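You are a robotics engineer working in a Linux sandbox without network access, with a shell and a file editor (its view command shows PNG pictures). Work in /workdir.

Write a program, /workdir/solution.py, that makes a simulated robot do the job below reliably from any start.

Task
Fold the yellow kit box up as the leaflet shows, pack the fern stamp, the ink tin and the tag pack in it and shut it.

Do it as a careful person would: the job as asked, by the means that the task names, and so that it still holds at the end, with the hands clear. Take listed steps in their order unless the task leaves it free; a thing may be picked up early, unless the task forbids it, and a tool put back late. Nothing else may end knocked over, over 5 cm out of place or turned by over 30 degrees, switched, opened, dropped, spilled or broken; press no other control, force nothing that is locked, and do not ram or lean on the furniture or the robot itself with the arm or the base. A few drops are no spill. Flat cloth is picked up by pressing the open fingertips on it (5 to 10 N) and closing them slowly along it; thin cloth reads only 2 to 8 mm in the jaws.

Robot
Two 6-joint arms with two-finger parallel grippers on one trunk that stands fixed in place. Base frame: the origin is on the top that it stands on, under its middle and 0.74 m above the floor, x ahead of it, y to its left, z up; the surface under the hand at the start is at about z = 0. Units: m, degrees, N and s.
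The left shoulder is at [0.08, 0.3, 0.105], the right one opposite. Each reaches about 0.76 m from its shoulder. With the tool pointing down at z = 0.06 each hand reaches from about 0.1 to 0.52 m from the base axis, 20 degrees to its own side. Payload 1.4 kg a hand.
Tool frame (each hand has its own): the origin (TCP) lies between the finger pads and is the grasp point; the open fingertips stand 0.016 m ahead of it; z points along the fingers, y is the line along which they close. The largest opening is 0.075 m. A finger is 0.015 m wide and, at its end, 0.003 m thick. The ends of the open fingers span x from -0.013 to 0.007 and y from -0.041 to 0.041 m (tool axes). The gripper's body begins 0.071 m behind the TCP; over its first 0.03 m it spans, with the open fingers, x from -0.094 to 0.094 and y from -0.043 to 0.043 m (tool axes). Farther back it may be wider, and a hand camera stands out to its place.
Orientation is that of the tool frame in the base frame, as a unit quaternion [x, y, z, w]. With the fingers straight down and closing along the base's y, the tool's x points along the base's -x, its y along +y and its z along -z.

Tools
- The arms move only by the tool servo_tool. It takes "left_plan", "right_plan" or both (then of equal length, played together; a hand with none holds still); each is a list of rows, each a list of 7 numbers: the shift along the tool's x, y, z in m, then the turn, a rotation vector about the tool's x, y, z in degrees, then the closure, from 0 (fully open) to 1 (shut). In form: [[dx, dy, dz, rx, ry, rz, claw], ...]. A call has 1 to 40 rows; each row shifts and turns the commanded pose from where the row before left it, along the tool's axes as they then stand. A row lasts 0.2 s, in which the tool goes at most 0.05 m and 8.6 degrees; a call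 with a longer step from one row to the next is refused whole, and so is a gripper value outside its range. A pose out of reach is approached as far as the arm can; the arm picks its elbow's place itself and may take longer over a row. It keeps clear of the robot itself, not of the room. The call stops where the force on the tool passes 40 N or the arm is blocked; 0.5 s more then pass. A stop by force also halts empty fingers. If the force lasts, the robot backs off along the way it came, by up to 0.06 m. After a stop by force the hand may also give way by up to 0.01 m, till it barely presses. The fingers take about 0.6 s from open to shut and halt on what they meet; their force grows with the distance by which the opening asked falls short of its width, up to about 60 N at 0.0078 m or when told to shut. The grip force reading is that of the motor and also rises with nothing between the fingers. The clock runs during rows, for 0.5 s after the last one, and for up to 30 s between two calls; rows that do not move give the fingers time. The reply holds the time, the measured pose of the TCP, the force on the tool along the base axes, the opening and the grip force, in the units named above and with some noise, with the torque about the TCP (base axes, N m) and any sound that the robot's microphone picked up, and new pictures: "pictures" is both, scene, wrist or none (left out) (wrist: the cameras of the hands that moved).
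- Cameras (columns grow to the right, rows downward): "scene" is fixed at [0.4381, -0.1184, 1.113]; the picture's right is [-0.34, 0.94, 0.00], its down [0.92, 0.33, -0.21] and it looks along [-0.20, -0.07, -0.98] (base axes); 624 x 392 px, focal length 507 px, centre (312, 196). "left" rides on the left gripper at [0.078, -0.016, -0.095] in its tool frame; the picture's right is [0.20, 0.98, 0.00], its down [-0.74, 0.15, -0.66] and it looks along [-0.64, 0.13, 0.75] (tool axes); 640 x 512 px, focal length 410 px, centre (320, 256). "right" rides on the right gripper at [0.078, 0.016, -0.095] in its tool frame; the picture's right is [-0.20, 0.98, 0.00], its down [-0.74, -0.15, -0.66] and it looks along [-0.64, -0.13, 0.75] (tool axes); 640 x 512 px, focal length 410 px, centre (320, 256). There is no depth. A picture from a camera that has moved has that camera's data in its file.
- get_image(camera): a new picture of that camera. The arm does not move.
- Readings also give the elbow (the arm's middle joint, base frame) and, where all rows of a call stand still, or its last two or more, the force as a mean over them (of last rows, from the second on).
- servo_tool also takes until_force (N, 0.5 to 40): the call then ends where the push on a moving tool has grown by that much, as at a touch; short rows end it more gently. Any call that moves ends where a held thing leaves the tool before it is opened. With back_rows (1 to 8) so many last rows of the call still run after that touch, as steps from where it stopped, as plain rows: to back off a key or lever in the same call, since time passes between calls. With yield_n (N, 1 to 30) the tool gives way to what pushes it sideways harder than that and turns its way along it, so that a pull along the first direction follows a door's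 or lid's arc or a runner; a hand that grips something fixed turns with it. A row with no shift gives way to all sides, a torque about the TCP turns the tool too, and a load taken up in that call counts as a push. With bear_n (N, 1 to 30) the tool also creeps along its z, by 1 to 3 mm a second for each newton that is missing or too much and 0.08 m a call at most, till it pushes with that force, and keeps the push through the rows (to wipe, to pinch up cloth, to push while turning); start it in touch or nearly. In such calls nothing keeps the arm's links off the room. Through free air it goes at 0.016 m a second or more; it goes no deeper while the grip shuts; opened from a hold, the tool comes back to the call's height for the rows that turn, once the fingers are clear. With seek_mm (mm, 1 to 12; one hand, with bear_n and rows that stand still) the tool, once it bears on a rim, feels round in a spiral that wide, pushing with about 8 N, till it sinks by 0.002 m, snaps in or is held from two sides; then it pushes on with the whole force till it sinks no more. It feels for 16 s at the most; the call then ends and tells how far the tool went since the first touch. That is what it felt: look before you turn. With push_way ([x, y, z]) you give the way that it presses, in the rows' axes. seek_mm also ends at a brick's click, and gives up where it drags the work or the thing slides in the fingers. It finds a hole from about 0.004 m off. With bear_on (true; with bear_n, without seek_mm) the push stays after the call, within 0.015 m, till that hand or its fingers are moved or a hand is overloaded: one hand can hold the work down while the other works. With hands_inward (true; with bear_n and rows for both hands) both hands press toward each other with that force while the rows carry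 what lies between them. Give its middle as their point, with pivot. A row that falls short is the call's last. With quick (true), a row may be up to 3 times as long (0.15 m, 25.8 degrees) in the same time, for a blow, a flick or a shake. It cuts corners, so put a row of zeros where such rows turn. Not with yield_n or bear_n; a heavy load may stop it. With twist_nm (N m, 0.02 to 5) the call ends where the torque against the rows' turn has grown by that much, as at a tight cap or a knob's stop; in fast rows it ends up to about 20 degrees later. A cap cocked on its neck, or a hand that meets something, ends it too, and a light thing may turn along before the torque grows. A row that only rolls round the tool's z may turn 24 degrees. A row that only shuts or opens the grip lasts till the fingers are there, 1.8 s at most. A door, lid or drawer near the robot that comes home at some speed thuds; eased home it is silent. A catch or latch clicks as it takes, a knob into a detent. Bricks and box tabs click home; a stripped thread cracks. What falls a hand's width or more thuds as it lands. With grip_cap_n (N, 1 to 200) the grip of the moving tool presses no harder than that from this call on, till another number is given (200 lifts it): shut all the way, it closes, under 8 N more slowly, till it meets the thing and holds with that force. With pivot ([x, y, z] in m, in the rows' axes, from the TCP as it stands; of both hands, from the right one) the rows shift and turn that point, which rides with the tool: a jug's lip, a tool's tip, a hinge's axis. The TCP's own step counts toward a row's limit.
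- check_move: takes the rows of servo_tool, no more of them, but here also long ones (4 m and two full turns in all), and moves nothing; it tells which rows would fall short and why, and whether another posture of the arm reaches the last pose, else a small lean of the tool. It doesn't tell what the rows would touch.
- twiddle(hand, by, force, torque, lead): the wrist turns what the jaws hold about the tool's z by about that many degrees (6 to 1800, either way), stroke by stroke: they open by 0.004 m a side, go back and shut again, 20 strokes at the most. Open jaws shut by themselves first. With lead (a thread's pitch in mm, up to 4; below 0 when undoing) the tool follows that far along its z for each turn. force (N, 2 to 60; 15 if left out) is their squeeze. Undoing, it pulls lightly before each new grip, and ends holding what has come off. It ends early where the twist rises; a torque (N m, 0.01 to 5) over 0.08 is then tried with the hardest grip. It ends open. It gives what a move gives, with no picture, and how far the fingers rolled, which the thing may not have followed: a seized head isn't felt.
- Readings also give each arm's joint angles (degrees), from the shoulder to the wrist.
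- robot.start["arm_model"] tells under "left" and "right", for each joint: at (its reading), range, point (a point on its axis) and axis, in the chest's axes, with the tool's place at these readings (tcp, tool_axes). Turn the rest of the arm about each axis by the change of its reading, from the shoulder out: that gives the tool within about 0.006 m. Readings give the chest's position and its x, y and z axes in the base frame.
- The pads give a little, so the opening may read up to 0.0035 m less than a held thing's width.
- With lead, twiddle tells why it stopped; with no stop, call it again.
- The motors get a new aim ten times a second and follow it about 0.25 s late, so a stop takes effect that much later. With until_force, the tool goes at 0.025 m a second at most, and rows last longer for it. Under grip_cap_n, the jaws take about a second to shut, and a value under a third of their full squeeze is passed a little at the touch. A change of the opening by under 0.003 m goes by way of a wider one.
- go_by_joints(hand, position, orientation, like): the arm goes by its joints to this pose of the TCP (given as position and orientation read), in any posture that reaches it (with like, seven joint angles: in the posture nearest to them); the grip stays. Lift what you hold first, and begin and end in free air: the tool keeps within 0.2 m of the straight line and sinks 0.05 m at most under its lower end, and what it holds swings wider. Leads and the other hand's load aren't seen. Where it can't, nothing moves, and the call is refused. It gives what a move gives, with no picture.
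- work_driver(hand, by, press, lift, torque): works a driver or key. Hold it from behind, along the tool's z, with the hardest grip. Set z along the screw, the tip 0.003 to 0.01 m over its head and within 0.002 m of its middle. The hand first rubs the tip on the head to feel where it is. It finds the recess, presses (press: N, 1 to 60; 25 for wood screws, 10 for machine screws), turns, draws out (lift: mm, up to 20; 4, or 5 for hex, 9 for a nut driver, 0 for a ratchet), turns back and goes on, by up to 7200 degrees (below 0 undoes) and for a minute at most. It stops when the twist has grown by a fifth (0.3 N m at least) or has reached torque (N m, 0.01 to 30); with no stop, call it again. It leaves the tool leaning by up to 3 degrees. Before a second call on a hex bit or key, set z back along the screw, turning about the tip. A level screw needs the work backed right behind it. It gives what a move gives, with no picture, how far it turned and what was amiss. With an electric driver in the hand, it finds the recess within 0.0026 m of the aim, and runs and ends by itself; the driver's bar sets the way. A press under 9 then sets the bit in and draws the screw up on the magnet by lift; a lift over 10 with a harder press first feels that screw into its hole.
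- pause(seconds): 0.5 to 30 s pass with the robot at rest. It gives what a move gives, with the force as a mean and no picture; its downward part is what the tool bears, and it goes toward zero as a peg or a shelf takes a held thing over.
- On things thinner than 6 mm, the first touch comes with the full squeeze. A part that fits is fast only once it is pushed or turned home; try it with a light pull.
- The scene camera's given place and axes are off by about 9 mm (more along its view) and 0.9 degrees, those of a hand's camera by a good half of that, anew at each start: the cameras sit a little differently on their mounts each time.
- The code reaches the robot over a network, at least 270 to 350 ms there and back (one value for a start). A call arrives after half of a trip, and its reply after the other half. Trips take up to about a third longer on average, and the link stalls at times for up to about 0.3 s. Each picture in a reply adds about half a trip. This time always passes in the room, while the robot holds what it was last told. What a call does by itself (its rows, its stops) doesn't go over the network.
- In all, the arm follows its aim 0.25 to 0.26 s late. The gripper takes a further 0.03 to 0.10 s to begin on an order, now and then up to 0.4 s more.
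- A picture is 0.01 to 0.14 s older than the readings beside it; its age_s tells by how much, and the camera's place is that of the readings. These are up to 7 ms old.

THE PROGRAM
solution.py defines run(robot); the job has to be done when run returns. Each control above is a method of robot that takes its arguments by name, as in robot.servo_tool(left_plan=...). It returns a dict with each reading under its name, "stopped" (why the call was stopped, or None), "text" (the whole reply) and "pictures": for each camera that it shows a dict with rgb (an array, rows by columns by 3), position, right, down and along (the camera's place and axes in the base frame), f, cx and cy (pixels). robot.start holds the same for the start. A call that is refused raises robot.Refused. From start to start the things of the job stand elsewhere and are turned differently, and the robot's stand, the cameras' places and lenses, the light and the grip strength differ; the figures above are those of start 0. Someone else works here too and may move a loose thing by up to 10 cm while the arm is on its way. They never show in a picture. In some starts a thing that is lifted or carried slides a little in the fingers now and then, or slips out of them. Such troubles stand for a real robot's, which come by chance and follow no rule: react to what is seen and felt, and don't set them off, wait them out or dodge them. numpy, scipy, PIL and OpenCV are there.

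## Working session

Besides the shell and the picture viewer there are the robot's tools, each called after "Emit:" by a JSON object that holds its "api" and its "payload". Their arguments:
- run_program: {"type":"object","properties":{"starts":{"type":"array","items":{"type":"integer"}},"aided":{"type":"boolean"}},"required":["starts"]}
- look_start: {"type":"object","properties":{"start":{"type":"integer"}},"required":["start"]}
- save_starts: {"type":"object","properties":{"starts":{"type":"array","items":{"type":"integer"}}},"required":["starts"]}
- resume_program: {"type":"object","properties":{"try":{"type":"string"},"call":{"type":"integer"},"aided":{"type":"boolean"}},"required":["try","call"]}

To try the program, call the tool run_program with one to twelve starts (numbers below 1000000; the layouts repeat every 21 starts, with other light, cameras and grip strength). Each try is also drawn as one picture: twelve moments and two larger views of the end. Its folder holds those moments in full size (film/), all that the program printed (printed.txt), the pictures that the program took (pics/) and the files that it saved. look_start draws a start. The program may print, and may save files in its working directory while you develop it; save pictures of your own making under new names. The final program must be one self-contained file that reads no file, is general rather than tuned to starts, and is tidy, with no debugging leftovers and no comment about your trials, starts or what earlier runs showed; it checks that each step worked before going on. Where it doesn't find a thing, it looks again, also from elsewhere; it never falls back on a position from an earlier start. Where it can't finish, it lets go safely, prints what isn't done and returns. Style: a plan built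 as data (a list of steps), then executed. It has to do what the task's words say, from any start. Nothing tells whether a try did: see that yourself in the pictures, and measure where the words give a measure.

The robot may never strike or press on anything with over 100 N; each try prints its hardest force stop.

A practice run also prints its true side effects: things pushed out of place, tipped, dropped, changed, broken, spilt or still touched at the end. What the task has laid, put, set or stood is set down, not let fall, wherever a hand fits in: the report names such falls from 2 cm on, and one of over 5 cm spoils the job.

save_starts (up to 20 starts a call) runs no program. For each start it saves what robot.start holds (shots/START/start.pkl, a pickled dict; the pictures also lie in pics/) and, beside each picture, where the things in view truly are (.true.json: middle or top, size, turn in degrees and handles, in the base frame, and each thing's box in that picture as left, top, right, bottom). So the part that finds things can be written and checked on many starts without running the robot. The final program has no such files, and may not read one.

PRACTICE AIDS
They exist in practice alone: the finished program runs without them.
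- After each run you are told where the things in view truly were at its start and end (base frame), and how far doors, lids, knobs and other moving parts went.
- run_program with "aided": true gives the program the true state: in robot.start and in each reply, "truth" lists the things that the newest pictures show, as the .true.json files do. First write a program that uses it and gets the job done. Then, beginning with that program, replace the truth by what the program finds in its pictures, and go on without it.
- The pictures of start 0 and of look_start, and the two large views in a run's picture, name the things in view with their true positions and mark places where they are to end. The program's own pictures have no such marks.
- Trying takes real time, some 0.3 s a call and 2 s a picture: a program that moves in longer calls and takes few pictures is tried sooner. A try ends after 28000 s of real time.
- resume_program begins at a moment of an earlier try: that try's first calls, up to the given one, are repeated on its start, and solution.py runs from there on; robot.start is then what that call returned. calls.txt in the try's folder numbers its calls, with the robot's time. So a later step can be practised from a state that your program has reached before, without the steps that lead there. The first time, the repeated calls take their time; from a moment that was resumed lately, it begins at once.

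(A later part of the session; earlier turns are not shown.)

```bash
cd /workdir && cat src/d_job.py src/e_fold.py src/z_plan.py
```

```text
# ---------------------------------------------------------------- the job

def lean(toward, angle):
    """The way the fingers point when the hand's top leans so far toward a level direction."""
    return -cos(angle) * Z - sin(angle) * unit(toward)


def sweep(name, angles):
    return [{name: angle} for angle in angles]


class Job:
    """The robot, and what it knows about the box."""

    WATCH = {"left": ((-60, 200, 150), -40), "right": ((-100, -140, 150), 25)}   # place and heading

    def __init__(self, robot):
        self.robot = robot
        self.arms = Arms(robot)
        self.tracker = Tracker(robot.start)
        self.obstacles = None
        self.lane = -100            # the y at which the box has room on both sides

    @property
    def folds(self):
        return self.tracker.folds

    @property
    def axes(self):
        return rot_z(self.tracker.pose[2])

    def point(self, local):
        return vec(*self.tracker.pose[:2], 0) + self.axes @ local

    def aim(self, point, pointing, camera_side, opening=0, finger=ZERO, force=ZERO, squeeze=False):
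        """An aim told in the box frame; finger picks the fingertip that lies that way."""
        axes = frame(pointing, camera_side)
        return Aim(self.point(point), self.axes @ axes, opening, np.sign(axes[:, 1] @ finger),
                   self.axes @ force, squeeze)

    def shoot(self, name):
        return Shot(name, self.robot.get_image(camera=name)["pictures"][name], self.arms.reply)

    def learn(self, shots, doubts=(), reach=50):
        seen = self.tracker.update(shots, doubts, reach) > .5
        self.arms.offsets = {hand: self.tracker.state[where] for hand, where in Tracker.OFFSETS.items()}
        return seen

    def glance(self, *hands):
        """Take the box's place anew from hands that are about to work on it."""
        before = self.tracker.pose.copy()
        self.tracker.expect_pose(5)
        if not self.learn([self.shoot(hand) for hand in hands]) \
                or np.linalg.norm(self.tracker.pose - before) > 20:
            raise Failure("the box is not where it was")

    def watch(self, hand, centre=None):
        """The aim from which a hand overlooks the work."""
        if centre is None:
            centre = vec(max(self.tracker.pose[0], 270), self.tracker.pose[1], 0)
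        place, heading = self.WATCH[hand]
        back = -rot_z(heading)[:, 0]
        return Aim(np.clip(centre, (240, -160, 0), (350, -20, 0)) + place, frame(lean(back, 12), back))

    def stand_back(self, hands=HANDS):
        self.arms.swing({hand: self.watch(hand) for hand in hands})

    def inspect(self, expected=None, doubts=()):
        """Step back and measure the box with all three cameras; search for it if need be."""
        self.stand_back()
        self.arms.wait(.5)
        shots = [self.shoot(name) for name in ("scene", *HANDS)]
        self.tracker.expect_folds(expected or {})
        self.tracker.expect_pose(12)
        if not self.learn(shots, doubts):
            self.tracker.search(shots[0])
            if not self.learn(shots, doubts):
                raise Failure("the box cannot be made out")

    def let_go(self):
        """Take the pressure off, open the hands and lift them clear."""
        arms = self.arms
        for hand in HANDS:
            arms.rest(hand)
        arms.move({hand: [arms.aim[hand].but(opening=min(OPEN, arms.opening(hand) + 16))] * 3 for hand in HANDS})
        for hand in sorted(HANDS, key=lambda hand: -arms.aim[hand].point[2]):
            aim = arms.aim[hand]
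            out = aim.but(-aim.axes[:, 2] * np.clip(100 - aim.point[2], 0, 60))
            arms.move({hand: [out, out.but(Z * max(0, 150 - out.point[2]))]})


# ---------------------------------------------------------------- finding and placing the blank

WORK_X, WORK_YAW = 280, -90         # the box is folded with its lid away from the robot
TABLE_X = 425                       # the table reaches at least this far


def obstacle_map(job, shot):
    """What stands on the table besides the blank, and which of it is yellow too."""
    camera = job.tracker.camera(shot)
    x, y = np.meshgrid(GRID_X, GRID_Y, indexing="ij")
    blank = grown(camera.cover(shot.light.shape, [
        outline @ job.axes.T + job.point(ZERO) for outline in panel_corners(job.folds)]), 3)
    free_view = from_above(shot.hidden | blank, camera, outside=1) == 0
    colour = np.log(from_above(shot.rgb, camera) + 5)
    colour -= np.median(colour[free_view & (np.abs(x - 240) < 170) & (np.abs(y + 80) < 220)], 0)
    tint = np.ptp(colour, axis=2)
    yellow = free_view & (from_above(shot.yellow, camera) > .5) & (x < TABLE_X + 40)
    things = free_view & ((tint > .3) | (colour.mean(2) < -.65)) & (x < TABLE_X)
    things, yellow = (cv2.morphologyEx(m.astype("u1"), cv2.MORPH_OPEN, np.ones((4, 4))) > 0 for m in (things, yellow))
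    stand = (np.hypot(x, y) < 55) | ((x < 98) & (np.abs(y) > 198))
    return things | yellow | stand


def find_blank(job, attempt):
    """Find the blank from above, then learn the errors of the arms and cameras on it."""
    arms, tracker = job.arms, job.tracker
    aside = {"left": (330, 330 + 30 * attempt, 200), "right": (170 - 40 * attempt, -620, 200)}
    for hand, place in aside.items():
        back = (arm_base(hand) - place) * (1, 1, 0)
        aside[hand] = Aim(vec(*place), frame(lean(back, 25), back), OPEN)
    arms.move({hand: arms.aim[hand].but(50 * Z) for hand in HANDS})
    arms.swing(aside)
    scene = job.shoot("scene")
    if tracker.search(scene) < .7 or not job.learn([scene], reach=24):
        raise Failure("the flat box is not to be seen")
    for hand in HANDS:
        shots = []
        for target, height, swivel in ((-40, 130, 0), (60, 90, -30), (10, 70, 35)):
            centre = job.point((target + 60 * SIDE[hand]) * Y)
            back = unit((arm_base(hand) - centre) * (1, 1, 0))
            camera_side = rot_z(swivel * SIDE[hand]) @ back
            view = Aim(centre + 40 * camera_side + height * Z, frame(lean(back, 20), camera_side), OPEN)
            if not shots:
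                arms.swing({hand: view.but(50 * Z)})
            arms.move({hand: [view] * 3})
            shots.append(job.shoot(hand))
        tracker.fit_mount(hand, shots)
        if not job.learn(shots, reach=110):
            raise Failure(f"the {hand} hand's camera does not make out the box")
        arms.move({hand: view.but(80 * Z)})
        job.stand_back([hand])
    job.obstacles = obstacle_map(job, scene)
    blocked = job.obstacles[(GRID_X > 150) & (GRID_X < TABLE_X)].sum(0) > 3
    job.lane = np.clip(GRID_Y[blocked & (GRID_Y > 30)].min(initial=400) - 235, -115, -80)


def route(job, goal, grip):
    """Poses that take the blank to a goal with the least rubbing on what stands about."""
    start = job.tracker.pose
    angle = wrap(goal[2] - start[2])
    yaws = start[2] + angle * np.r_[0, 0, np.linspace(0, 1, int(abs(angle) / 7) + 2), 1, 1]
    xs, ys = GRID_X[::2], GRID_Y[::2]
    steps = np.arange(-8, 9)
    cost = (xs[:, None] - start[0]) ** 2. + (ys - start[1]) ** 2.
    costs = []
    for yaw in yaws:
        for axis in (0, 1):
            cost = np.min([np.roll(cost, k, axis) + .25 * k * k for k in steps], 0)
        outline = stencil([corners @ rot_z(yaw).T for corners in panel_corners(job.folds)], 360)
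        rubbing = overlap(job.obstacles, .5 * grown(outline, 2) + .05 * grown(outline, 8))[::2, ::2]
        beyond = xs + (rot_z(yaw) @ grip)[0] - (TABLE_X - 55)
        cost = cost + rubbing + 20 * np.maximum(beyond, 0)[:, None]
        costs.append(cost)
    poses = [vec(*goal[:2], yaws[-1])]
    for yaw, cost in zip(yaws[::-1], costs[::-1]):
        away = ((xs[:, None] - poses[0][0]) ** 2 + (ys - poses[0][1]) ** 2) / (2 * CELL) ** 2
        row, column = np.unravel_index((cost + .25 * away).argmin(), cost.shape)
        poses.insert(0, vec(xs[row], ys[column], yaw))
    poses = np.array([start] + poses)
    poses[1:-1] = (poses[:-2] + 2 * poses[1:-1] + poses[2:]) / 4
    return poses


def slide(job, poses, grip, spread):
    """Press two fingertips on the card and slide it through the poses."""
    arms, press = job.arms, 7
    paths = {}
    for hand in HANDS:
        spot = grip + rot_z(-np.mean(poses[[0, -1], 2])) @ Y * spread * SIDE[hand]
        points = np.array([vec(x, y, CARD) + rot_z(yaw) @ spot for x, y, yaw in poses])
        axes = frame(lean(SIDE[hand] * Y, 12), -X)
        ways = np.gradient(points, axis=0)
        drags = .55 * ways / (np.linalg.norm(ways, axis=1)[:, None] + .3)
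        paths[hand] = [Aim(points[0], axes), Aim(points[0], axes, force=-press * Z)] + [
            Aim(point, axes, force=press * (drag - Z)) for point, drag in zip(points, drags)]
    arms.swing({hand: path[0].but(90 * Z) for hand, path in paths.items()})
    arms.move({hand: path[0].but(25 * Z) for hand, path in paths.items()})
    arms.settle(HANDS, 3)
    job.glance(*HANDS)
    arms.move(paths, step=12)
    for _ in range(2):
        lags = {hand: (path[-1].point - arms.actual(hand)) * (1, 1, 0) for hand, path in paths.items()}
        if max(map(np.linalg.norm, lags.values())) > 3:
            arms.move({hand: arms.aim[hand].but(lag.clip(-15, 15)) for hand, lag in lags.items()}, step=8)
    arms.move({hand: [path[-1].but(force=-press * Z), path[-1].but(8 * Z, force=ZERO),
                      path[-1].but(90 * Z, force=ZERO)] for hand, path in paths.items()})
    job.tracker.expect_pose(12, poses[-1])
    job.inspect()


def lies_at(job, x, within):
    pose = job.tracker.pose
    return np.abs(pose[:2] - (x, job.lane)).max() < within and abs(wrap(pose[2] - WORK_YAW)) < within / 3


def turn_blank(job, attempt):
    """Slide the blank on toward its place, by as much of the turn as the hands can make."""
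    grip = 30 * Y
    poses = route(job, (WORK_X, job.lane, WORK_YAW), grip)
    angles = np.abs(poses[:, 2] - poses[0, 2])
    stage = angles[-1] / np.ceil(angles[-1] / 55 + 1e-6)
    slide(job, poses[angles <= stage + 3], grip, 90)


# ---------------------------------------------------------------- folding

def pry(job, crease, out, depth, camera_side, rock=32):
    """Raise a flat panel's edge: pinch from its parent to beyond the edge, and rock the hand."""
    arms, hand, inset = job.arms, "right", 20
    span = depth + inset + 7

    def level(height, press=0, opening=span, squeeze=False):
        middle = vec(*crease, CARD / 2 + height) + out * (span / 2 - inset)
        return job.aim(middle, lean(out, 2.5), camera_side, opening, force=-press * Z, squeeze=squeeze)

    def rocked(angle, press, opening, height=0, squeeze=False):
        heel = vec(*crease, CARD + height) + out * ((span - pinched) / 2 - inset)
        return job.aim(heel, lean(-out, angle), camera_side, opening, -out, -press * Z, squeeze)

    arms.swing({hand: level(60)})
    job.glance(hand)
    arms.move({hand: level(12)})
    arms.settle([hand])
    arms.move({hand: [level(0), level(0, 20)]}, step=10)
    arms.move({hand: [level(0, 20, span - 12, True)] * 6}, grip_cap_n=6)
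    pinched = max(arms.opening(hand), depth + 6)
    arms.move({hand: [rocked(angle, 20, pinched, squeeze=True) for angle in np.linspace(4, rock, 5)]}, step=8)
    arms.wait(2)
    arms.move({hand: rocked(14, 16, pinched, squeeze=True)}, step=10)
    loose = min(OPEN, pinched + 8)
    arms.move({hand: [rocked(14, 16, loose)] * 3 + [rocked(14, 0, loose, 6), rocked(14, 0, loose, 35),
                                                    rocked(0, 0, loose, 70)]}, step=20)


def fold_pair(job, crease_x, y, depth, angle, push):
    """Bring two opposite panels up and over with one closed hand each, and hold them to set."""
    arms = job.arms

    def both(*waypoints):
        def on_arc(sign, swing, radius=depth - 14, height=0, force=0):
            normal = vec(-sign * sin(swing), 0, cos(swing))
            point = vec(sign * (crease_x + radius * cos(swing)), y, CARD / 2 + radius * sin(swing) + height)
            return job.aim(point - 4 * normal * min(1, swing / 60), lean(sign * X, 28), -Y, force=force * normal)
        return {hand: [on_arc(SIGN[hand], **waypoint) for waypoint in waypoints] for hand in HANDS}

    arms.swing({hand: path[0] for hand, path in both(dict(swing=0, radius=depth + 10, height=65)).items()})
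    job.glance(*HANDS)
    arms.move(both(dict(swing=0, radius=depth + 10, height=7)))
    arms.settle(HANDS)
    arms.move(both(dict(swing=0, radius=depth + 6, height=2), dict(swing=0, radius=depth - 8, height=2),
                   *(dict(swing=a, force=push * a / angle) for a in np.linspace(15, angle, 9))), step=8)
    arms.wait(5)
    arms.move(both(*(dict(swing=a, force=push * max(0, a - 90) / (angle - 90)) for a in np.linspace(angle, 55, 5)),
                   dict(swing=55, radius=depth + 45)), step=14)


def hold_down(job, hand, spot, pointing, camera_side, opening, press=16):
    """Pin the base to the table; gives the way by which the hand is to leave."""
    def above(height, force=0):
        return job.aim((*spot, CARD + height), pointing, camera_side, opening, force=-force * Z)

    job.arms.swing({hand: above(90)})
    job.glance(hand)
    job.arms.move({hand: above(12)})
    job.arms.settle([hand], 2.5)
    job.arms.move({hand: [above(0), above(0, press)]}, step=12)
    return {hand: [above(0), above(20), above(90)]}


def raise_front_edge(job, attempt):
    job.arms.swing({"left": job.watch("left").but(70 * Y)})
    pry(job, (0, INNER_Y), -Y, INNER_DEPTH, X)
    job.inspect({"inner wall": 9}, [sweep("inner wall", range(0, 30, 2))])


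def raise_side_edge(job, attempt, side):
    pry(job, (SIGN[side] * SIDE_X, 0), SIGN[side] * X, SIDE_DEPTH, -Y)
    job.inspect({side + " side": 18}, [sweep(side + " side", range(0, 45, 3))])


def fold_sides(job, attempt):
    fold_pair(job, SIDE_X, 0, SIDE_DEPTH, 137, 6.5 + 1.5 * attempt)
    names = [side + " side" for side in SIGN]
    job.inspect(dict.fromkeys(names, 78), [sweep(name, range(0, 100, 4)) for name in names])


def fold_ear(job, side, end, angle):
    """Lead an ear round with the inner finger, then squeeze it against its side wall to set."""
    arms, sign = job.arms, SIGN[side]
    wall = rot_y(sign * (90 - job.folds[side + " side"]))

    def on_arc(swing, height=29, push=0, opening=None):
        normal = vec(-sign * cos(swing), -end * sin(swing), 0)
        point = vec(-sign * 33 * sin(swing), end * (EAR_Y + 33 * cos(swing)), height) \
            - normal * np.interp(swing, (0, 60, 110, 150), (6, 11, 11, 6))
        opening = opening or np.interp(swing, (60, 105), (OPEN, 2 - sign * point[0]))
        return job.aim(wall @ point + sign * SIDE_X * X, wall @ lean(-Y, 15), -Y, opening, -sign * X,
                       push * wall @ normal)

    arms.swing({side: on_arc(-15, 75)})
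    job.glance(side)
    arms.move({side: on_arc(-15)}, grip_cap_n=30)
    arms.settle([side])
    arms.move({side: [on_arc(a, push=np.interp(a, (0, 80, 130), (0, 1, 0))) for a in np.linspace(0, angle, 11)]},
              step=12)
    arms.wait(4)
    arms.move({side: [on_arc(125, opening=55), on_arc(100, opening=65), on_arc(80, opening=OPEN),
                      on_arc(80, 75, opening=OPEN)]}, step=18)


def fold_ears(job, attempt, side):
    sign = SIGN[side]
    ears = {f"{side} {name} ear": end for name, end in (("front", -1), ("back", 1))
            if job.folds[f"{side} {name} ear"] < EAR_SET}
    away = hold_down(job, OTHER[side], (-sign * 55, 0), lean(-sign * X, 20), -sign * X, 60)
    for name, end in ears.items():
        fold_ear(job, side, end, 164 + 3 * end + 3 * attempt)
        job.tracker.expect_folds({name: 85})
    job.stand_back([side])
    job.arms.move(away)
    job.inspect({**dict.fromkeys(ears, 88), side + " side": job.folds[side + " side"]},
                [sweep(name, range(0, 120, 4)) for name in ears])


def at_front(job, y, z, back=30, opening=0, push=(0, 0), finger=Y, squeeze=False):
    """An aim for the right hand in the middle plane of the box, its jaws closing along the box's y."""
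    return job.aim((5, y, z), rot_x(back) @ lean(X, 20), X, opening, finger, vec(0, *push), squeeze)


def hold_for_front(job):
    return hold_down(job, "left", (-35, 32), rot_x(-14) @ lean(-X, 28), -X, 0, 18)


def inspect_front(job, wall, roll):
    job.inspect({"front wall": wall, "inner wall": roll},
                [[{"front wall": a, "inner wall": b} for a in range(0, 91, 10) for b in range(0, 91, 10)]])


def raise_front_wall(job, attempt):
    """Lift the front strip by its edge, then push the wall itself upright."""
    arms, hand = job.arms, "right"
    away = hold_for_front(job)
    arms.swing({hand: at_front(job, -190, 70)})
    job.glance(hand)
    arms.move({hand: at_front(job, -190, 9)})
    arms.settle([hand])
    arc = [at_front(job, FRONT_Y + 3 - radius * cos(a), radius * sin(a) - 10, push=(push * sin(a), push * cos(a)))
           for a, radius, push in ((10, 95, 0), (20, 93, .3), (35, 91, .5), (50, 90, 1), (65, 90, 1.3),
                                   (80, 89, 1.5), (92, 88, 1.6), (99, 86, 1.6))]
    arms.move({hand: [at_front(job, -184, 4)] + arc}, step=10)
    arms.wait(2)
    arms.move({hand: [at_front(job, -110, 72), at_front(job, -140, 50), at_front(job, -135, 22),
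                      at_front(job, -112, 22, push=(1, 0)), at_front(job, -98, 30, 25, push=(2, 1)),
                      at_front(job, -78, 37, 20, push=(4, 0))]}, step=10)
    arms.wait(3)
    arms.move({hand: [at_front(job, -105, 32, 25), at_front(job, -135, 45, 25), at_front(job, -145, 120, 15)]})
    job.stand_back([hand])
    arms.move(away)
    inspect_front(job, 50, 19)


def roll_over(job, attempt):
    """Push the inner wall over the ears with the far finger, and pinch it home."""
    arms, hand = job.arms, "right"

    def astride(height, opening, back=0, squeeze=False):
        return at_front(job, -78, height, back, opening, (0, -3), -Y, squeeze)

    away = hold_for_front(job)
    arms.swing({hand: at_front(job, -140, 120, 15, 60)})
    job.glance(hand)
    arms.move({hand: at_front(job, -135, 68, 25, 60)}, grip_cap_n=25)
    arms.settle([hand])
    arms.move({hand: [at_front(job, -85, 68, 25, 60, (1.5, 0)), at_front(job, -55, 68, 25, 60, (2, -1)),
                      at_front(job, -40, 57, 25, 56, (1.5, -2)), astride(37, 43, 20), astride(34, 38)]}, step=8)
    arms.heard = ""
    arms.move({hand: [astride(27, 31), astride(20, 22), astride(15, 15)]}, step=4)
    arms.move({hand: [astride(12, 9.5, squeeze=True)] * 4}, step=8)
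    arms.wait(3)
    arms.move({hand: [at_front(job, -58, 12, 0, 31)] * 3 + [at_front(job, -58, 100, 0, 31)]})
    job.stand_back([hand])
    arms.move(away)
    inspect_front(job, 90, 90)


# ---------------------------------------------------------------- the plan

EAR_SET = 80


class Step(NamedTuple):
    name: str
    action: object          # action(job, attempt, *arguments)
    done: object            # done(job)
    arguments: tuple = ()
    tries: int = 3


def folded(angle, *names):
    return lambda job: all(job.folds[name] >= angle for name in names)


PLAN = [
    Step("find the flat box", find_blank, lambda job: job.obstacles is not None),
    Step("turn it to face the robot", turn_blank, lambda job: lies_at(job, WORK_X, 12), tries=8),
    Step("raise the front edge", raise_front_edge, folded(5, "inner wall")),
    *(Step(f"raise the {side} edge", raise_side_edge, folded(10, side + " side"), (side,)) for side in SIGN),
    Step("fold the sides up", fold_sides, folded(73, "left side", "right side")),
    *(Step(f"fold the {side} ears in", fold_ears, folded(EAR_SET, side + " front ear", side + " back ear"), (side,))
      for side in SIGN),
    Step("fold the front wall up", raise_front_wall, folded(42, "front wall")),
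    Step("roll the front wall over", roll_over, folded(80, "front wall", "inner wall"), tries=1),
]


def carry_out(job, step):
    for attempt in range(step.tries):
        if step.done(job):
            return True
        try:
            step.action(job, attempt, *step.arguments)
        except (Failure, job.robot.Refused) as failure:
            print(f"{step.name}: {failure}")
            job.let_go()
            job.inspect()
    return step.done(job)


def run(robot):
    job = Job(robot)
    for number, step in enumerate(PLAN):
        if not carry_out(job, step):
            print("Not done:", "; ".join(step.name for step in PLAN[number:]))
            return
```

```bash
cd /workdir && cat src/c_vision.py
```

```text
# ---------------------------------------------------------------- pictures

class Camera(NamedTuple):
    axes: np.ndarray        # rows: right, down, along
    place: np.ndarray
    focal: float
    centre: np.ndarray

    def project(self, points):
        local = (points - self.place) @ self.axes.T
        return local[..., :2] / np.maximum(local[..., 2:], 1) * self.focal + self.centre

    def carried(self, axes, shift):
        """This camera after a turn about the origin and a shift."""
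        return self._replace(axes=self.axes @ axes.T, place=axes @ self.place + shift)

    def within(self, axes, origin):
        """This camera as told in another frame."""
        return self.carried(axes.T, -axes.T @ origin)

    def nudged(self, error, pivot=None):
        pivot = self.place if pivot is None else pivot
        axes = turn(error[3:])
        return self.carried(axes, pivot - axes @ pivot + error[:3])

    def cover(self, shape, pieces):
        """The pixels that these convex pieces cover."""
        mask = np.zeros(shape, "u1")
        for piece in pieces:
            piece = piece[(piece - self.place) @ self.axes[2] > 8]
            if len(piece) > 2:
                cv2.fillConvexPoly(mask, cv2.convexHull(self.project(piece).clip(-4000, 4000).round().astype("i4")), 1)
        return mask


class Shot:
    """A picture with the readings that go with it."""

    def __init__(self, name, picture, reply):
        self.name = name
        self.camera = Camera(orthonormal(np.array([picture[key] for key in ("right", "down", "along")])),
                             np.array(picture["position"]) * 1000, picture["f"],
                             vec(picture["cx"], picture["cy"]) - .5)
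        self.joints = {hand: read_joints(reply, hand) for hand in HANDS}
        self.openings = {hand: reply[hand + "_width"] * 1000 for hand in HANDS}
        self.rgb = cv2.GaussianBlur(np.asarray(picture["rgb"], "f4"), (0, 0), .7)
        red, green, blue = cv2.split(self.rgb)
        self.yellow = np.clip(((np.minimum(red, green * 1.2) - blue) / (red + 6) - .42) / .2, 0, 1)
        self.light = (red + green) / 2 + 4
        self.hidden = np.zeros(self.light.shape, "u1")


def sample(image, pixels):
    pixels = pixels.astype("f4")
    return cv2.remap(image, pixels[..., 0], pixels[..., 1], cv2.INTER_LINEAR, borderMode=cv2.BORDER_REPLICATE)


def grown(mask, pixels):
    return cv2.dilate(mask.astype("u1"), cv2.getStructuringElement(cv2.MORPH_ELLIPSE, (2 * pixels + 1,) * 2))


# ---------------------------------------------------------------- fitting edges

OUTLINE, CUT, SHADE = range(3)      # card before the room, a cut edge before card, card before card


class Edges(NamedTuple):
    pixels: np.ndarray
    normals: np.ndarray
    weights: np.ndarray
    kinds: np.ndarray
    points: np.ndarray = None       # in the flat blank
    panels: np.ndarray = None


def first_card(frames, eye, points, own, margin=0):
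    """The share of the way from the eye to each point at which another panel is met."""
    nearest = np.full(len(points), np.inf)
    for index, (name, (axes, shift)) in enumerate(frames.items()):
        start, rays = (eye - shift) @ axes, (points - eye) @ axes
        normals, limits = HULLS[name]
        for face in (-CARD / 2, CARD / 2):
            share = (face - start[2]) / np.where(np.abs(rays[:, 2]) < 1e-9, 1e-9, rays[:, 2])
            spots = start[:2] + share[:, None] * rays[:, :2]
            met = (share > 0) & ((spots @ normals.T - limits).max(1) < margin) & (own != index)
            nearest = np.where(met, np.minimum(nearest, share), nearest)
    return nearest


def box_edges(shot, camera, folds):
    """The edges of the box that a camera, told in the box frame, should show."""
    frames = panel_frames(folds)
    parts = []
    for index, (name, (axes, shift)) in enumerate(frames.items()):
        rim = RIMS[name]
        flat = rim[:, :3] + Z * np.sign((camera.place - shift) @ axes[:, 2]) * CARD / 2
        parts.append((flat, flat @ axes.T + shift, rim[:, 3:6] @ axes.T, rim[:, 6:9] @ axes.T,
                      rim[:, 9] > 0, np.full(len(rim), index)))
    columns = [np.concatenate(column) for column in zip(*parts)]
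    pixels = camera.project(columns[1])
    seen = ((columns[1] - camera.place) @ camera.axes[2] > 25) \
        & (pixels > 3).all(1) & (pixels < np.array(shot.hidden.shape[::-1]) - 4).all(1)
    seen[seen] = shot.hidden[pixels[seen, 1].astype(int), pixels[seen, 0].astype(int)] == 0
    flat, points, along, out, crease, own, pixels = (column[seen] for column in columns + [pixels])

    distance = np.linalg.norm(points - camera.place, axis=1)
    scale = camera.focal / distance
    tangents = camera.project(points + along) - pixels
    lengths = np.linalg.norm(tangents, axis=1) + 1e-9
    normals = tangents[:, ::-1] * (1, -1) / lengths[:, None]
    breadth = ((camera.project(points + out) - pixels) * normals).sum(1)
    normals *= np.sign(breadth)[:, None]
    beyond = points + normals @ camera.axes[:2] * (4 + 2 / scale)[:, None]
    backed = np.isfinite(first_card(frames, camera.place, beyond, own))
    cut_width = (out * (camera.place - points)).sum(1) / distance * CARD * scale
    kinds = np.where(backed, np.where(cut_width > 1.2, CUT, SHADE), OUTLINE)
    seen = (first_card(frames, camera.place, points, own, .5) > 1 - 2.5 / distance) \
        & (np.abs(breadth) > .12 * scale) & ~(backed & crease)
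    return Edges(*(column[seen] for column in (pixels, normals, np.minimum(1, lengths / 1.5), kinds, flat, own)))


def profiles(image, edges, reach):
    """The image across each edge point."""
    pixels = edges.pixels[:, None] + edges.normals[:, None] * np.arange(-reach - 4, reach + 5)[:, None]
    aside = edges.normals[:, None, ::-1] * (-1.5, 1.5)
    return sum(sample(image, pixels + k * aside) for k in (-1, 0, 1)) / 3


def strongest(steps, belief):
    """The four likeliest edges of each profile: how likely each is, and where."""
    before, middle, after = steps[:, :-2], steps[:, 1:-1], steps[:, 2:]
    belief = np.minimum(2, belief[:, 1:-1]) * ((middle >= before) & (middle > after))
    fine = np.clip(.5 * (before - after) / np.minimum(before - 2 * middle + after, -1e-6), -.5, .5)
    places = np.arange(middle.shape[1]) - middle.shape[1] // 2 + fine
    best = np.argsort(-belief, 1)[:, :4]
    return np.take_along_axis(belief, best, 1).clip(0, 1), np.take_along_axis(places, best, 1)


def card_steps(shot, edges, reach):
    if not len(edges.pixels):
        return np.zeros((0, 4)), np.zeros((0, 4))
    yellow, light = profiles(shot.yellow, edges, reach), profiles(shot.light, edges, reach)
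    card = yellow * light
    drop = (card[:, 3:-5] - card[:, 5:-3]) / light[:, 1:-7]
    shade = 2 * np.abs(light[:, 3:-5] - light[:, 5:-3]) / (light[:, 3:-5] + light[:, 5:-3])
    shaded = edges.kinds[:, None] == SHADE
    belief = np.where(shaded, np.minimum(shade * 5 - .15, .7) * yellow[:, 7:-1], drop * 2.2 - .12)
    return strongest(np.where(shaded, shade, drop), belief * yellow[:, 1:-7])


class Match(NamedTuple):
    """Model edges beside the edges found near them."""
    weights: np.ndarray
    kinds: np.ndarray
    slopes: np.ndarray      # pixels across the edge per unit of each unknown
    belief: np.ndarray
    places: np.ndarray


class Fit(NamedTuple):
    score: float
    values: np.ndarray
    information: np.ndarray
    share: float            # of the clear edges that were found


def slopes_of(pixels_at, values, edges):
    return np.column_stack([((pixels_at(values + .01 * d) - edges.pixels) * edges.normals).sum(1) / .01
                            for d in np.eye(len(values))])


def descend(match, values, change, widths):
    """Draw the model to the found edges, minding those within ever smaller widths."""
    for width in widths:
        pull = match.belief * np.exp(-.5 * ((match.places - (match.slopes @ change)[:, None]) / width) ** 2)
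        total = pull.sum(1)
        goal = (pull * match.places).sum(1) / (total + 1e-9)
        trust = match.weights * total / (total + .15) / (2 * width * width)
        information = (match.slopes.T * trust) @ match.slopes + np.eye(len(values))
        change = np.linalg.solve(information, match.slopes.T @ (trust * goal) - values)
    found = match.weights * np.minimum(1, 1.5 * pull.max(1, initial=0))
    clear = match.kinds != SHADE
    score = found.sum() - .3 * match.weights[clear].sum() - 1.5 * ((values + change) ** 2).sum()
    return Fit(score, values + change, information, found[clear].sum() / (match.weights[clear].sum() + 3))


def align(count, match_at, reach):
    """The best values of so many unknowns, each with a prior of 0 +- 1."""
    origin = np.zeros(count)
    match = match_at(origin, reach)
    widths = np.geomspace(.43 * reach, 3, 8)
    guesses = np.random.default_rng(0).normal(size=(48, count)) * .9
    guesses[:3] = 0
    rough = [descend(match, origin, guess, widths[i % 3:]) for i, guess in enumerate(guesses)]
    seeds = [origin]
    for fit in sorted(rough, key=lambda fit: -fit.score):
        apart = [np.abs(match.slopes @ (fit.values - seed)).sum() / (len(match.kinds) + 1) for seed in seeds]
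        if len(seeds) < 4 and min(apart) > 2.5:
            seeds.append(fit.values)
    fits = []
    for values in seeds:
        for near, widths in ((24, (8, 6, 4, 3)), (10, (3, 2, 2)), (6, (1.5, 1.2, 1.2))):
            fit = descend(match_at(values, near), values, origin, widths)
            values = fit.values
        fits.append(fit)
    return max(fits, key=lambda fit: fit.score)


def mount_error(shot, mount):
    """How a hand's camera truly sits, from where it shows its own fingers."""
    spread = vec(4.5, 3.5, 5, .35, .35, .35)
    rows = [((start + (end - start) * share + Y * shot.openings[shot.name] / 2) * (1, sign, 1),
             unit(end - start) * (sign, 1, sign))
            for sign in (1, -1) for start, end in zip(FINGER_OUTLINE, FINGER_OUTLINE[1:])
            for count in [max(3, int(np.linalg.norm(end - start)))] for share in (np.arange(count) + .5) / count]
    points, along = map(np.array, zip(*rows))

    def pixels_at(values, points=points):
        return mount.nudged(values * spread).project(points)

    def match_at(values, reach):
        pixels = pixels_at(values)
        normals = np.array([unit((-y, x)) for x, y in pixels_at(values, points + .1 * along) - pixels])
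        edges = Edges(pixels, normals, np.ones(len(points)), np.full(len(points), OUTLINE))
        light = profiles(np.log(shot.light + 6), edges, reach)
        rise = light[:, 5:-3] - light[:, 3:-5]
        return Match(edges.weights, edges.kinds, slopes_of(pixels_at, values, edges),
                     *strongest(np.abs(rise), np.maximum(rise, -.5 * rise) * 4 - .15))

    return align(6, match_at, 60).values * spread


# ---------------------------------------------------------------- the table from above

CELL = 3
GRID_X, GRID_Y = np.arange(-60, 760, CELL), np.arange(-720, 560, CELL)


def cell_of(points):
    """Column and row in a map of the table."""
    return (np.asarray(points)[..., 1::-1] - (GRID_Y[0], GRID_X[0])) / CELL


def from_above(image, camera, height=0, outside=0):
    """A picture laid out on a level plane: rows along x, columns along y."""
    x, y = np.meshgrid(GRID_X, GRID_Y, indexing="ij")
    pixels = camera.project(np.dstack([x, y, np.full(x.shape, height)])).astype("f4")
    return cv2.remap(image.astype("f4"), pixels[..., 0], pixels[..., 1], cv2.INTER_LINEAR, borderValue=outside)


def stencil(outlines, radius):
    """A small map, with the origin in its middle, in which the outlines are filled."""
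    half = int(radius / CELL)
    mask = np.zeros((2 * half + 1,) * 2, "u1")
    for outline in outlines:
        cv2.fillPoly(mask, [(outline[:, 1::-1] / CELL + half).round().astype("i4")], 1)
    return mask


def overlap(chart, pattern):
    return cv2.filter2D(chart.astype("f4"), -1, pattern.astype("f4"), borderType=cv2.BORDER_CONSTANT)


# ---------------------------------------------------------------- keeping track

class Tracker:
    """Estimates the box's pose and folds together with the errors of the arms and cameras."""

    BOX, SCENE, ANGLES = np.arange(3), np.arange(3, 9), np.arange(21, 21 + len(FOLDS))
    OFFSETS = {"left": np.arange(9, 15), "right": np.arange(15, 21)}
    OFFSET_SPREAD = vec(1, 1, 1, 2.2, 2.2, 2.2)
    SHOT_SPREAD = vec(.7, .7, .7, .25, .25, .25)

    def __init__(self, start):
        self.state = np.zeros(21 + len(FOLDS))
        spread = np.r_[30, 30, 5, 6, 6, 12, .6, .6, .6, self.OFFSET_SPREAD, self.OFFSET_SPREAD, [.3] * len(FOLDS)]
        self.cov = np.diag(spread ** 2)
        self.given_mounts = {}
        for hand in HANDS:
            tcp, axes = read_pose(start, hand)
            self.given_mounts[hand] = Shot(hand, start["pictures"][hand], start).camera.within(axes, tcp)
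        self.mounts = dict(self.given_mounts)

    @property
    def pose(self):
        return self.state[self.BOX]

    @property
    def folds(self):
        return dict(zip(FOLDS, self.state[self.ANGLES]))

    def reset(self, indices, values, spread):
        self.state[indices] = values
        self.cov[indices] = 0
        self.cov[:, indices] = 0
        self.cov[indices, indices] = np.square(spread)

    def expect_pose(self, spread, pose=None):
        self.reset(self.BOX, self.pose if pose is None else pose, (spread, spread, spread / 3))

    def expect_folds(self, folds, spread=6):
        for name, angle in folds.items():
            self.reset(self.ANGLES[FOLDS.index(name)], angle, spread)

    def camera(self, shot, state=None, error=np.zeros(6)):
        state = self.state if state is None else state
        if shot.name == "scene":
            return shot.camera.nudged(state[self.SCENE]).nudged(error, vec(*state[:2], 0))
        given = self.given_mounts[shot.name]
        axes = shot.camera.axes.T @ given.axes
        read = inverse(shot.name, shot.camera.place - axes @ given.place, axes)[0]
        tcp, axes = forward(shot.name, read + state[self.OFFSETS[shot.name]])
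        return self.mounts[shot.name].carried(axes, tcp).nudged(error, tcp)

    def box_view(self, shot, state, error=np.zeros(6)):
        """The camera in the box frame, and the folds."""
        camera = self.camera(shot, state, error).within(rot_z(state[2]), vec(*state[:2], 0))
        return camera, dict(zip(FOLDS, state[self.ANGLES]))

    def mark_arms(self, shot):
        pieces = [piece for hand in HANDS for piece in arm_shapes(
            hand, shot.joints[hand] + self.state[self.OFFSETS[hand]], shot.openings[hand], hand != shot.name)]
        shot.hidden = grown(self.camera(shot).cover(shot.light.shape, pieces), 5)

    def fit_mount(self, hand, shots):
        given = self.given_mounts[hand]
        self.mounts[hand] = given.nudged(np.median([mount_error(shot, given) for shot in shots], 0))

    def search(self, shot):
        """Find the box anywhere on the table by its outline; tells how much of it is yellow."""
        self.mark_arms(shot)
        camera = self.camera(shot)
        chart = from_above((shot.yellow - .5) * (1 - shot.hidden), camera)
        ray = vec(260, -80, 0) - camera.place
        best = (-np.inf,)
        for yaw in range(-180, 180, 3):
            corners = [outline @ rot_z(yaw).T for outline in panel_corners(self.folds)]
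            inside = stencil([c - np.outer(c[:, 2] / ray[2], ray) for c in corners], 340).astype("f4")
            score = overlap(chart, 2 * inside - grown(inside, 4))
            row, column = np.unravel_index(score.argmax(), score.shape)
            if score.max() > best[0]:
                share = .5 + overlap(chart, inside)[row, column] / inside.sum()
                best = score.max(), (GRID_X[row], GRID_Y[column], yaw), share
        self.expect_pose(30, best[1])
        return best[2]

    def fit(self, shots, reach):
        size = len(self.state)
        root = np.linalg.cholesky(self.cov + 1e-9 * np.eye(size))

        def match_one(number, shot, values, reach):
            def view(values):
                error = values[size + 6 * number:][:6] * self.SHOT_SPREAD
                return self.box_view(shot, self.state + root @ values[:size], error)

            def pixels_at(values):
                camera, folds = view(values)
                axes, shifts = (np.array(part)[edges.panels] for part in zip(*panel_frames(folds).values()))
                return camera.project(np.einsum("nij,nj->ni", axes, edges.points) + shifts)

            edges = box_edges(shot, *view(values))
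            return edges.weights, edges.kinds, slopes_of(pixels_at, values, edges), *card_steps(shot, edges, reach)

        def match_at(values, reach):
            parts = [match_one(number, shot, values, reach) for number, shot in enumerate(shots)]
            return Match(*map(np.concatenate, zip(*parts)))

        fit = align(size + 6 * len(shots), match_at, reach)
        prior = np.eye(len(fit.values))
        cov = np.linalg.inv(prior + (fit.information - prior) / 4)[:size, :size]   # neighbouring points err alike
        return fit, self.state + root @ fit.values[:size], root @ cov @ root.T

    def support(self, shots, state):
        """How well the pictures bear out a state, by its edges and by its area."""
        total = 0
        for shot in shots:
            camera, folds = self.box_view(shot, state)
            edges = box_edges(shot, camera, folds)
            belief, places = card_steps(shot, edges, 6)
            found = np.minimum(1, 1.5 * (belief * np.exp(-.5 * (places / 2.2) ** 2)).max(1, initial=0))
            total += edges.weights @ (found - .3 * (edges.kinds != SHADE))
            area = camera.cover(shot.light.shape, panel_corners(folds)) > shot.hidden
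            total += (shot.yellow[area] - .5).sum() / 60
        return total

    def update(self, shots, doubts=(), reach=50):
        """Fit the estimate to pictures; doubts lists, fold by fold, other states worth trying."""
        for shot in shots:
            self.mark_arms(shot)
        for indices in self.OFFSETS.values():
            self.cov[indices, indices] += (.03 * self.OFFSET_SPREAD) ** 2
        fit, state, cov = self.fit(shots, reach)
        better = {}
        for options in doubts:
            states = [state] + [self.with_folds(state, option) for option in options]
            choice = np.argmax([self.support(shots, s) - 4 * (s is not state) for s in states])
            if choice:
                state = states[choice]
                better.update(options[choice - 1])
        if better:
            self.expect_folds(better, 4)
            fit, state, cov = self.fit(shots, reach)
        if fit.share > .5:
            self.state, self.cov = state, cov
        return fit.share

    def with_folds(self, state, folds):
        state = state.copy()
        state[self.ANGLES[[FOLDS.index(name) for name in folds]]] = list(folds.values())
        return state
```

```bash
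cd /workdir && for f in b.py tap.py devrun.py rep.py ld.py show.py t.py; do echo "#### $f"; cat dev/$f; done; cat o
```

```text
#### b.py
# b.py [-r RUN CALL] [first [last]] | [-x exp.py]
import sys,pickle,glob
a=sys.argv[1:];src=''.join(open(f).read() for f in sorted(glob.glob('/workdir/src/*.py')))
if a[:1]!=['final']:
    src+=''.join(open('/workdir/dev/'+f).read() for f in('tap.py','devrun.py'))
    if a[:1]==['-r']:
        e=[e for e in pickle.load(open(glob.glob(f'/workdir/runs/{a[1]}*')[0]+'/log.pkl','rb')) if e['n']==int(a[2])][0];src+=f"RESUME=({e['n']},{e['keep']!r})\n";a=a[3:]
    src+=open('/workdir/dev/'+a[1]).read() if a[:1]==['-x'] else f"MAIN=steps(*{a!r})\n"
open('/workdir/solution.py','w').write(src);compile(src,'s','exec')
#### tap.py
import sys,pickle,inspect
class Tap:
    "logs every call"
    def __init__(s,robot,n=0):
        s.robot=robot;s.start=robot.start;s.Refused=robot.Refused;s.n=n;s.log=[];s.T={};s.shown={};s.quiet=False;s.lastc={};s.keep=None;s.truth(s.start)
    def truth(s,r):
        o=''
        for t in sorted(r.get('truth',[]),key=lambda t:t['name']):
            n=t['name']
            if 'now' in t and 'yellow' in n:k=''.join(w[0] for w in n.split()[3:]).upper();v=np.array([t['now']]);s.T[k]=t['now']
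            elif n in('yellow kit box','fern stamp','ink tin','tag pack','goods board','yellow t-shirt'):k=n.split()[-1];v=s.T[k]=np.array([*np.array(t['centre'])*1000,t.get('yaw',0),t.get('tilt',0)])
            else:continue
            if k not in s.shown:s.shown[k]=v if len(v)>1 else v*0
            if np.abs(s.shown[k]-v).max()>1.4:o+=f" {k}={','.join(f'{a:.0f}' for a in v.round()+0)}";s.shown[k]=v
        return o
    def __getattr__(s,name):
        if name.startswith('__') or name=='robot':raise AttributeError(name)
        def call(**k):
            st=[f for f in inspect.stack(0)[1:] if f.function not in('_play','move','swing','wait','<module>','<listcomp>','shoot','<dictcomp>')];tag=st[0].function
            r=getattr(s.robot,name)(**k);s.n+=1;o=f"#{s.n} {tag} t{r.get('t',0):.0f}"
            for h in('left','right'):
                if h+'_plan' in k:o+=f" {h[0]}F{','.join(f'{a:.0f}' for a in np.round(r[h+'_contact_force'])+0)} w{r[h+'_width']*1000:.0f}"
            tr=s.truth(r);c={a:round(v) for a,v in r.get('contacts',{}).items() if any(p in a for p in('root','body','motor','rod','cam','wrist','fore','upper','mast','mount','shirt')) and a!='shirt-table'}
            c,s.lastc={a:v for a,v in c.items() if v>s.lastc.get(a,0)*1.5+1},c
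            snd=[l for l in r.get('text','').split('\n') if any(w in l.lower() for w in('sound','click','thud','heard'))]
            if not s.quiet and (tr or c or snd or r.get('stopped')):print(o,tr,c or '',r.get('stopped') or '',*snd)
            s.log.append(dict(n=s.n,tag=tag,r=r,T=dict(s.T),line=o,keep=s.keep and s.keep()));return r
        return call
#### devrun.py

import traceback,zlib
def _short(n):return {'flap':'LF','left wing':'LLW','right wing':'RLW'}.get(n) or ''.join(w[0] for w in n.split()).upper()
def _snap(job):
    cp=lambda o,*skip:{k:v for k,v in o.__dict__.items() if k not in skip}
    a=cp(job.arms,'robot','reply','heard');a['aim']={h:tuple(v) for h,v in a['aim'].items()};t=cp(job.tracker)
    for k in('mounts','given_mounts'):t[k]={h:tuple(v) for h,v in t[k].items()}
    return zlib.compress(pickle.dumps((cp(job,'robot','arms','tracker'),a,t,job.robot.T)))
def _restore(blob,robot):
    j,a,t,T=pickle.loads(zlib.decompress(blob));job=Job.__new__(Job);job.__dict__.update(j);job.robot=robot
    job.arms=Arms.__new__(Arms);job.arms.__dict__.update(a,robot=robot,heard='',aim={h:Aim(*v) for h,v in a['aim'].items()})
    job.tracker=Tracker.__new__(Tracker);job.tracker.__dict__.update(t,**{k:{h:Camera(*v) for h,v in t[k].items()} for k in('mounts','given_mounts')})
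    if robot:robot.T={**T,**robot.T};robot.shown={k:np.atleast_1d(v) for k,v in robot.T.items()};job.arms.reply=robot.start if 'left_position' in robot.start else robot.pause(seconds=.5)
    return job
_final_run=run;_update=Tracker.update;_carry=carry_out
def run(robot,resume=None,main=None,out='out.txt',quiet=False):
    resume=resume or globals().get('RESUME');main=main or globals().get('MAIN');so=sys.stdout
    if out:sys.stdout=open(out,'w')
    tap=Tap(robot,resume[0] if resume else 0);tap.quiet=quiet;job=_restore(resume[1],tap) if resume else Job(tap);tap.keep=lambda:_snap(job);fits=[]
    def update(s,shots,doubts=(),reach=50):
        f0=s.folds;sd=dict(zip(FOLDS,np.diag(s.cov)[s.ANGLES]**.5));fits.append(dict(n=tap.n,k=len(shots),keep=_snap(job),doubts=doubts,reach=reach))
        sh=_update(s,shots,doubts,reach);T=dict(tap.T);o=''
        if 'IW' in T and 'WT' in T:T['IW']=(T['IW']+T['WT'])/2
        e=wrap(s.pose-T['box'][[0,1,3]]) if 'box' in T else s.pose
        for n,v in s.folds.items():
            t=T.get(_short(n))
            if sd[n]>3 or (t is not None and abs(t-v)>4):o+=f" {_short(n)}~{v:.0f}"+(f"({t:.0f})" if t is not None and abs(t-v)>2 else '')
        if o or sh<.7 or ('box' in T and np.abs(e).max()>3) or ('box' not in T and len(shots)>2):print(f"   @{tap.n} see{len(shots)} {sh:.2f} {e[0]:.1f},{e[1]:.1f},{e[2]:.1f}{o}")
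        return sh
    Tracker.update=update
    def carry(job,step):
        if tap.log:tap.log[-1]['keep']=_snap(job)
        if 'HOOK' in globals():HOOK(job,step)
        print(f'== @{tap.n} {step.name}');return _carry(job,step)
    globals()['carry_out']=carry
    try:(main or steps())(job)
    except Exception:print(traceback.format_exc()[-700:])
    finally:
        if tap.log:tap.log[-1]['keep']=_snap(job)
        print(f'== @{tap.n} end t={job.arms.reply["t"]}')
        if out:pickle.dump(tap.log,open('log.pkl','wb'));pickle.dump(fits,open('fits.pkl','wb'));sys.stdout.close();sys.stdout=so
    return job
def steps(first='',last=None):
    def main(job):
        a=[first in s.name for s in PLAN].index(True)
        for s in PLAN[a:]:
            if not carry_out(job,s):print('NOT DONE',s.name);return False
            if last and last in s.name:break
        return True
    return main
#### rep.py
import os;os.environ['OMP_NUM_THREADS']=os.environ['OPENBLAS_NUM_THREADS']='1'
import sim as SM,glob,pickle,sys
exec(open('/workdir/dev/ld.py').read())
for _f in sorted(glob.glob('/workdir/src/[d-z]_*.py'))+['/workdir/dev/tap.py','/workdir/dev/devrun.py']:exec(compile(open(_f).read(),_f,'exec'))
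cv2.setNumThreads(1)
TAG='a'
def HOOK(job,step):
    if TAG:S=job.robot.robot;rows=S.rows;S.rows=[];S.film=[];pickle.dump((S,job.robot.n,_snap(job)),open(f'/tmp/cp_{TAG}_{step.name}.pkl','wb'));S.rows=rows
def fresh(start,last=None,quiet=False,**k):return run(SM.Sim(start,**k),main=steps('',last),out=None,quiet=quiet)
def again(first,last=None,quiet=False,main=None,tag=None):
    S,n,blob=pickle.load(open(glob.glob(f'/tmp/cp_{tag or TAG}_*{first}*')[0],'rb'));S.start=S.reply();S.t0=S.t
    return run(S,(n,blob),main or steps(first,last),out=None,quiet=quiet)
#### ld.py
import pickle,json,time,sys,glob
for _f in sorted(glob.glob('/workdir/src/[a-c]_*.py')):exec(compile(open(_f).read(),_f,'exec'))
np.set_printoptions(precision=1,suppress=True,linewidth=200)
exec(open('/workdir/dev/dbg.py').read())
def overlay(T,shot,label='',state=None):
    im=shot.rgb[:,:,::-1];im=(np.clip(im/np.percentile(im,99.5),0,1)**.8*250).astype('u1').copy()
    E=box_edges(shot,*T.box_view(shot,T.state if state is None else state));b,p=card_steps(shot,E,6);hit=(b*np.exp(-.5*(p/2.5)**2)).max(1,initial=0)
    for (u,v),k,g in zip(E.pixels,E.kinds,hit):cv2.circle(im,(int(u*8+.5),int(v*8+.5)),9,(0,170,0) if g>.3 else (0,0,255) if k<2 else (255,0,255),-1,cv2.LINE_AA,3)
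    im[cv2.morphologyEx(shot.hidden,cv2.MORPH_GRADIENT,np.ones((2,2)))>0]=(255,120,0)
    cv2.putText(im,label,(5,22),0,.7,(255,255,0),2);return im
def start(i):return pickle.load(open(f'/workdir/shots/{i}/start.pkl','rb')),{t['name']:t for t in json.load(open(f'/workdir/shots/{i}/pics/000_scene.true.json'))['things']}
#### show.py
# show.py RUN cam n1,n2.. [x0,y0,x1,y1] [cols] [w]
import sys,pickle,glob,cv2,numpy as np
exec(open('/workdir/dev/dbg.py').read())
d=sorted(glob.glob(f'/workdir/runs/{sys.argv[1].replace("last","")}*'))[-1]
L=pickle.load(open(d+'/log.pkl','rb'));a=sys.argv
ns=None if a[3]=='all' else [int(v) for v in a[3].split(',')];ims=[]
for e in L:
    for c in a[2].split(','):
        p=(e['r'].get('pictures') or {}).get(c)
        if p and (ns is None or e['n'] in ns):
            im=p['rgb'][:,:,::-1].astype('f4');im=(np.clip(im/np.percentile(im,99.5),0,1)**.7*250).astype('u1')
            if len(a)>4 and a[4]!='-':x0,y0,x1,y1=map(int,a[4].split(','));im=cv2.resize(im[y0:y1,x0:x1],None,fx=640/(x1-x0),fy=640/(x1-x0),interpolation=cv2.INTER_CUBIC)
            im=im.copy();cv2.putText(im,f"{e['n']} {e['tag']} {c}",(5,25),0,.8,(255,255,0),2);ims.append(im)
sheet(ims,int(a[5]) if len(a)>5 else 3,int(a[6]) if len(a)>6 else 420)
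#### t.py
exec(open('rep.py').read());TAG=None
j=fresh(int(sys.argv[1]),'front edge',edge=440)
#!/bin/bash
cd /workdir; d=$(ls -d runs/* | tail -1); echo $d; tail -n +${1:-1} $d/out.txt | cut -c1-230; grep -v '^$' $d/printed.txt | tail -5 | cut -c1-300
```

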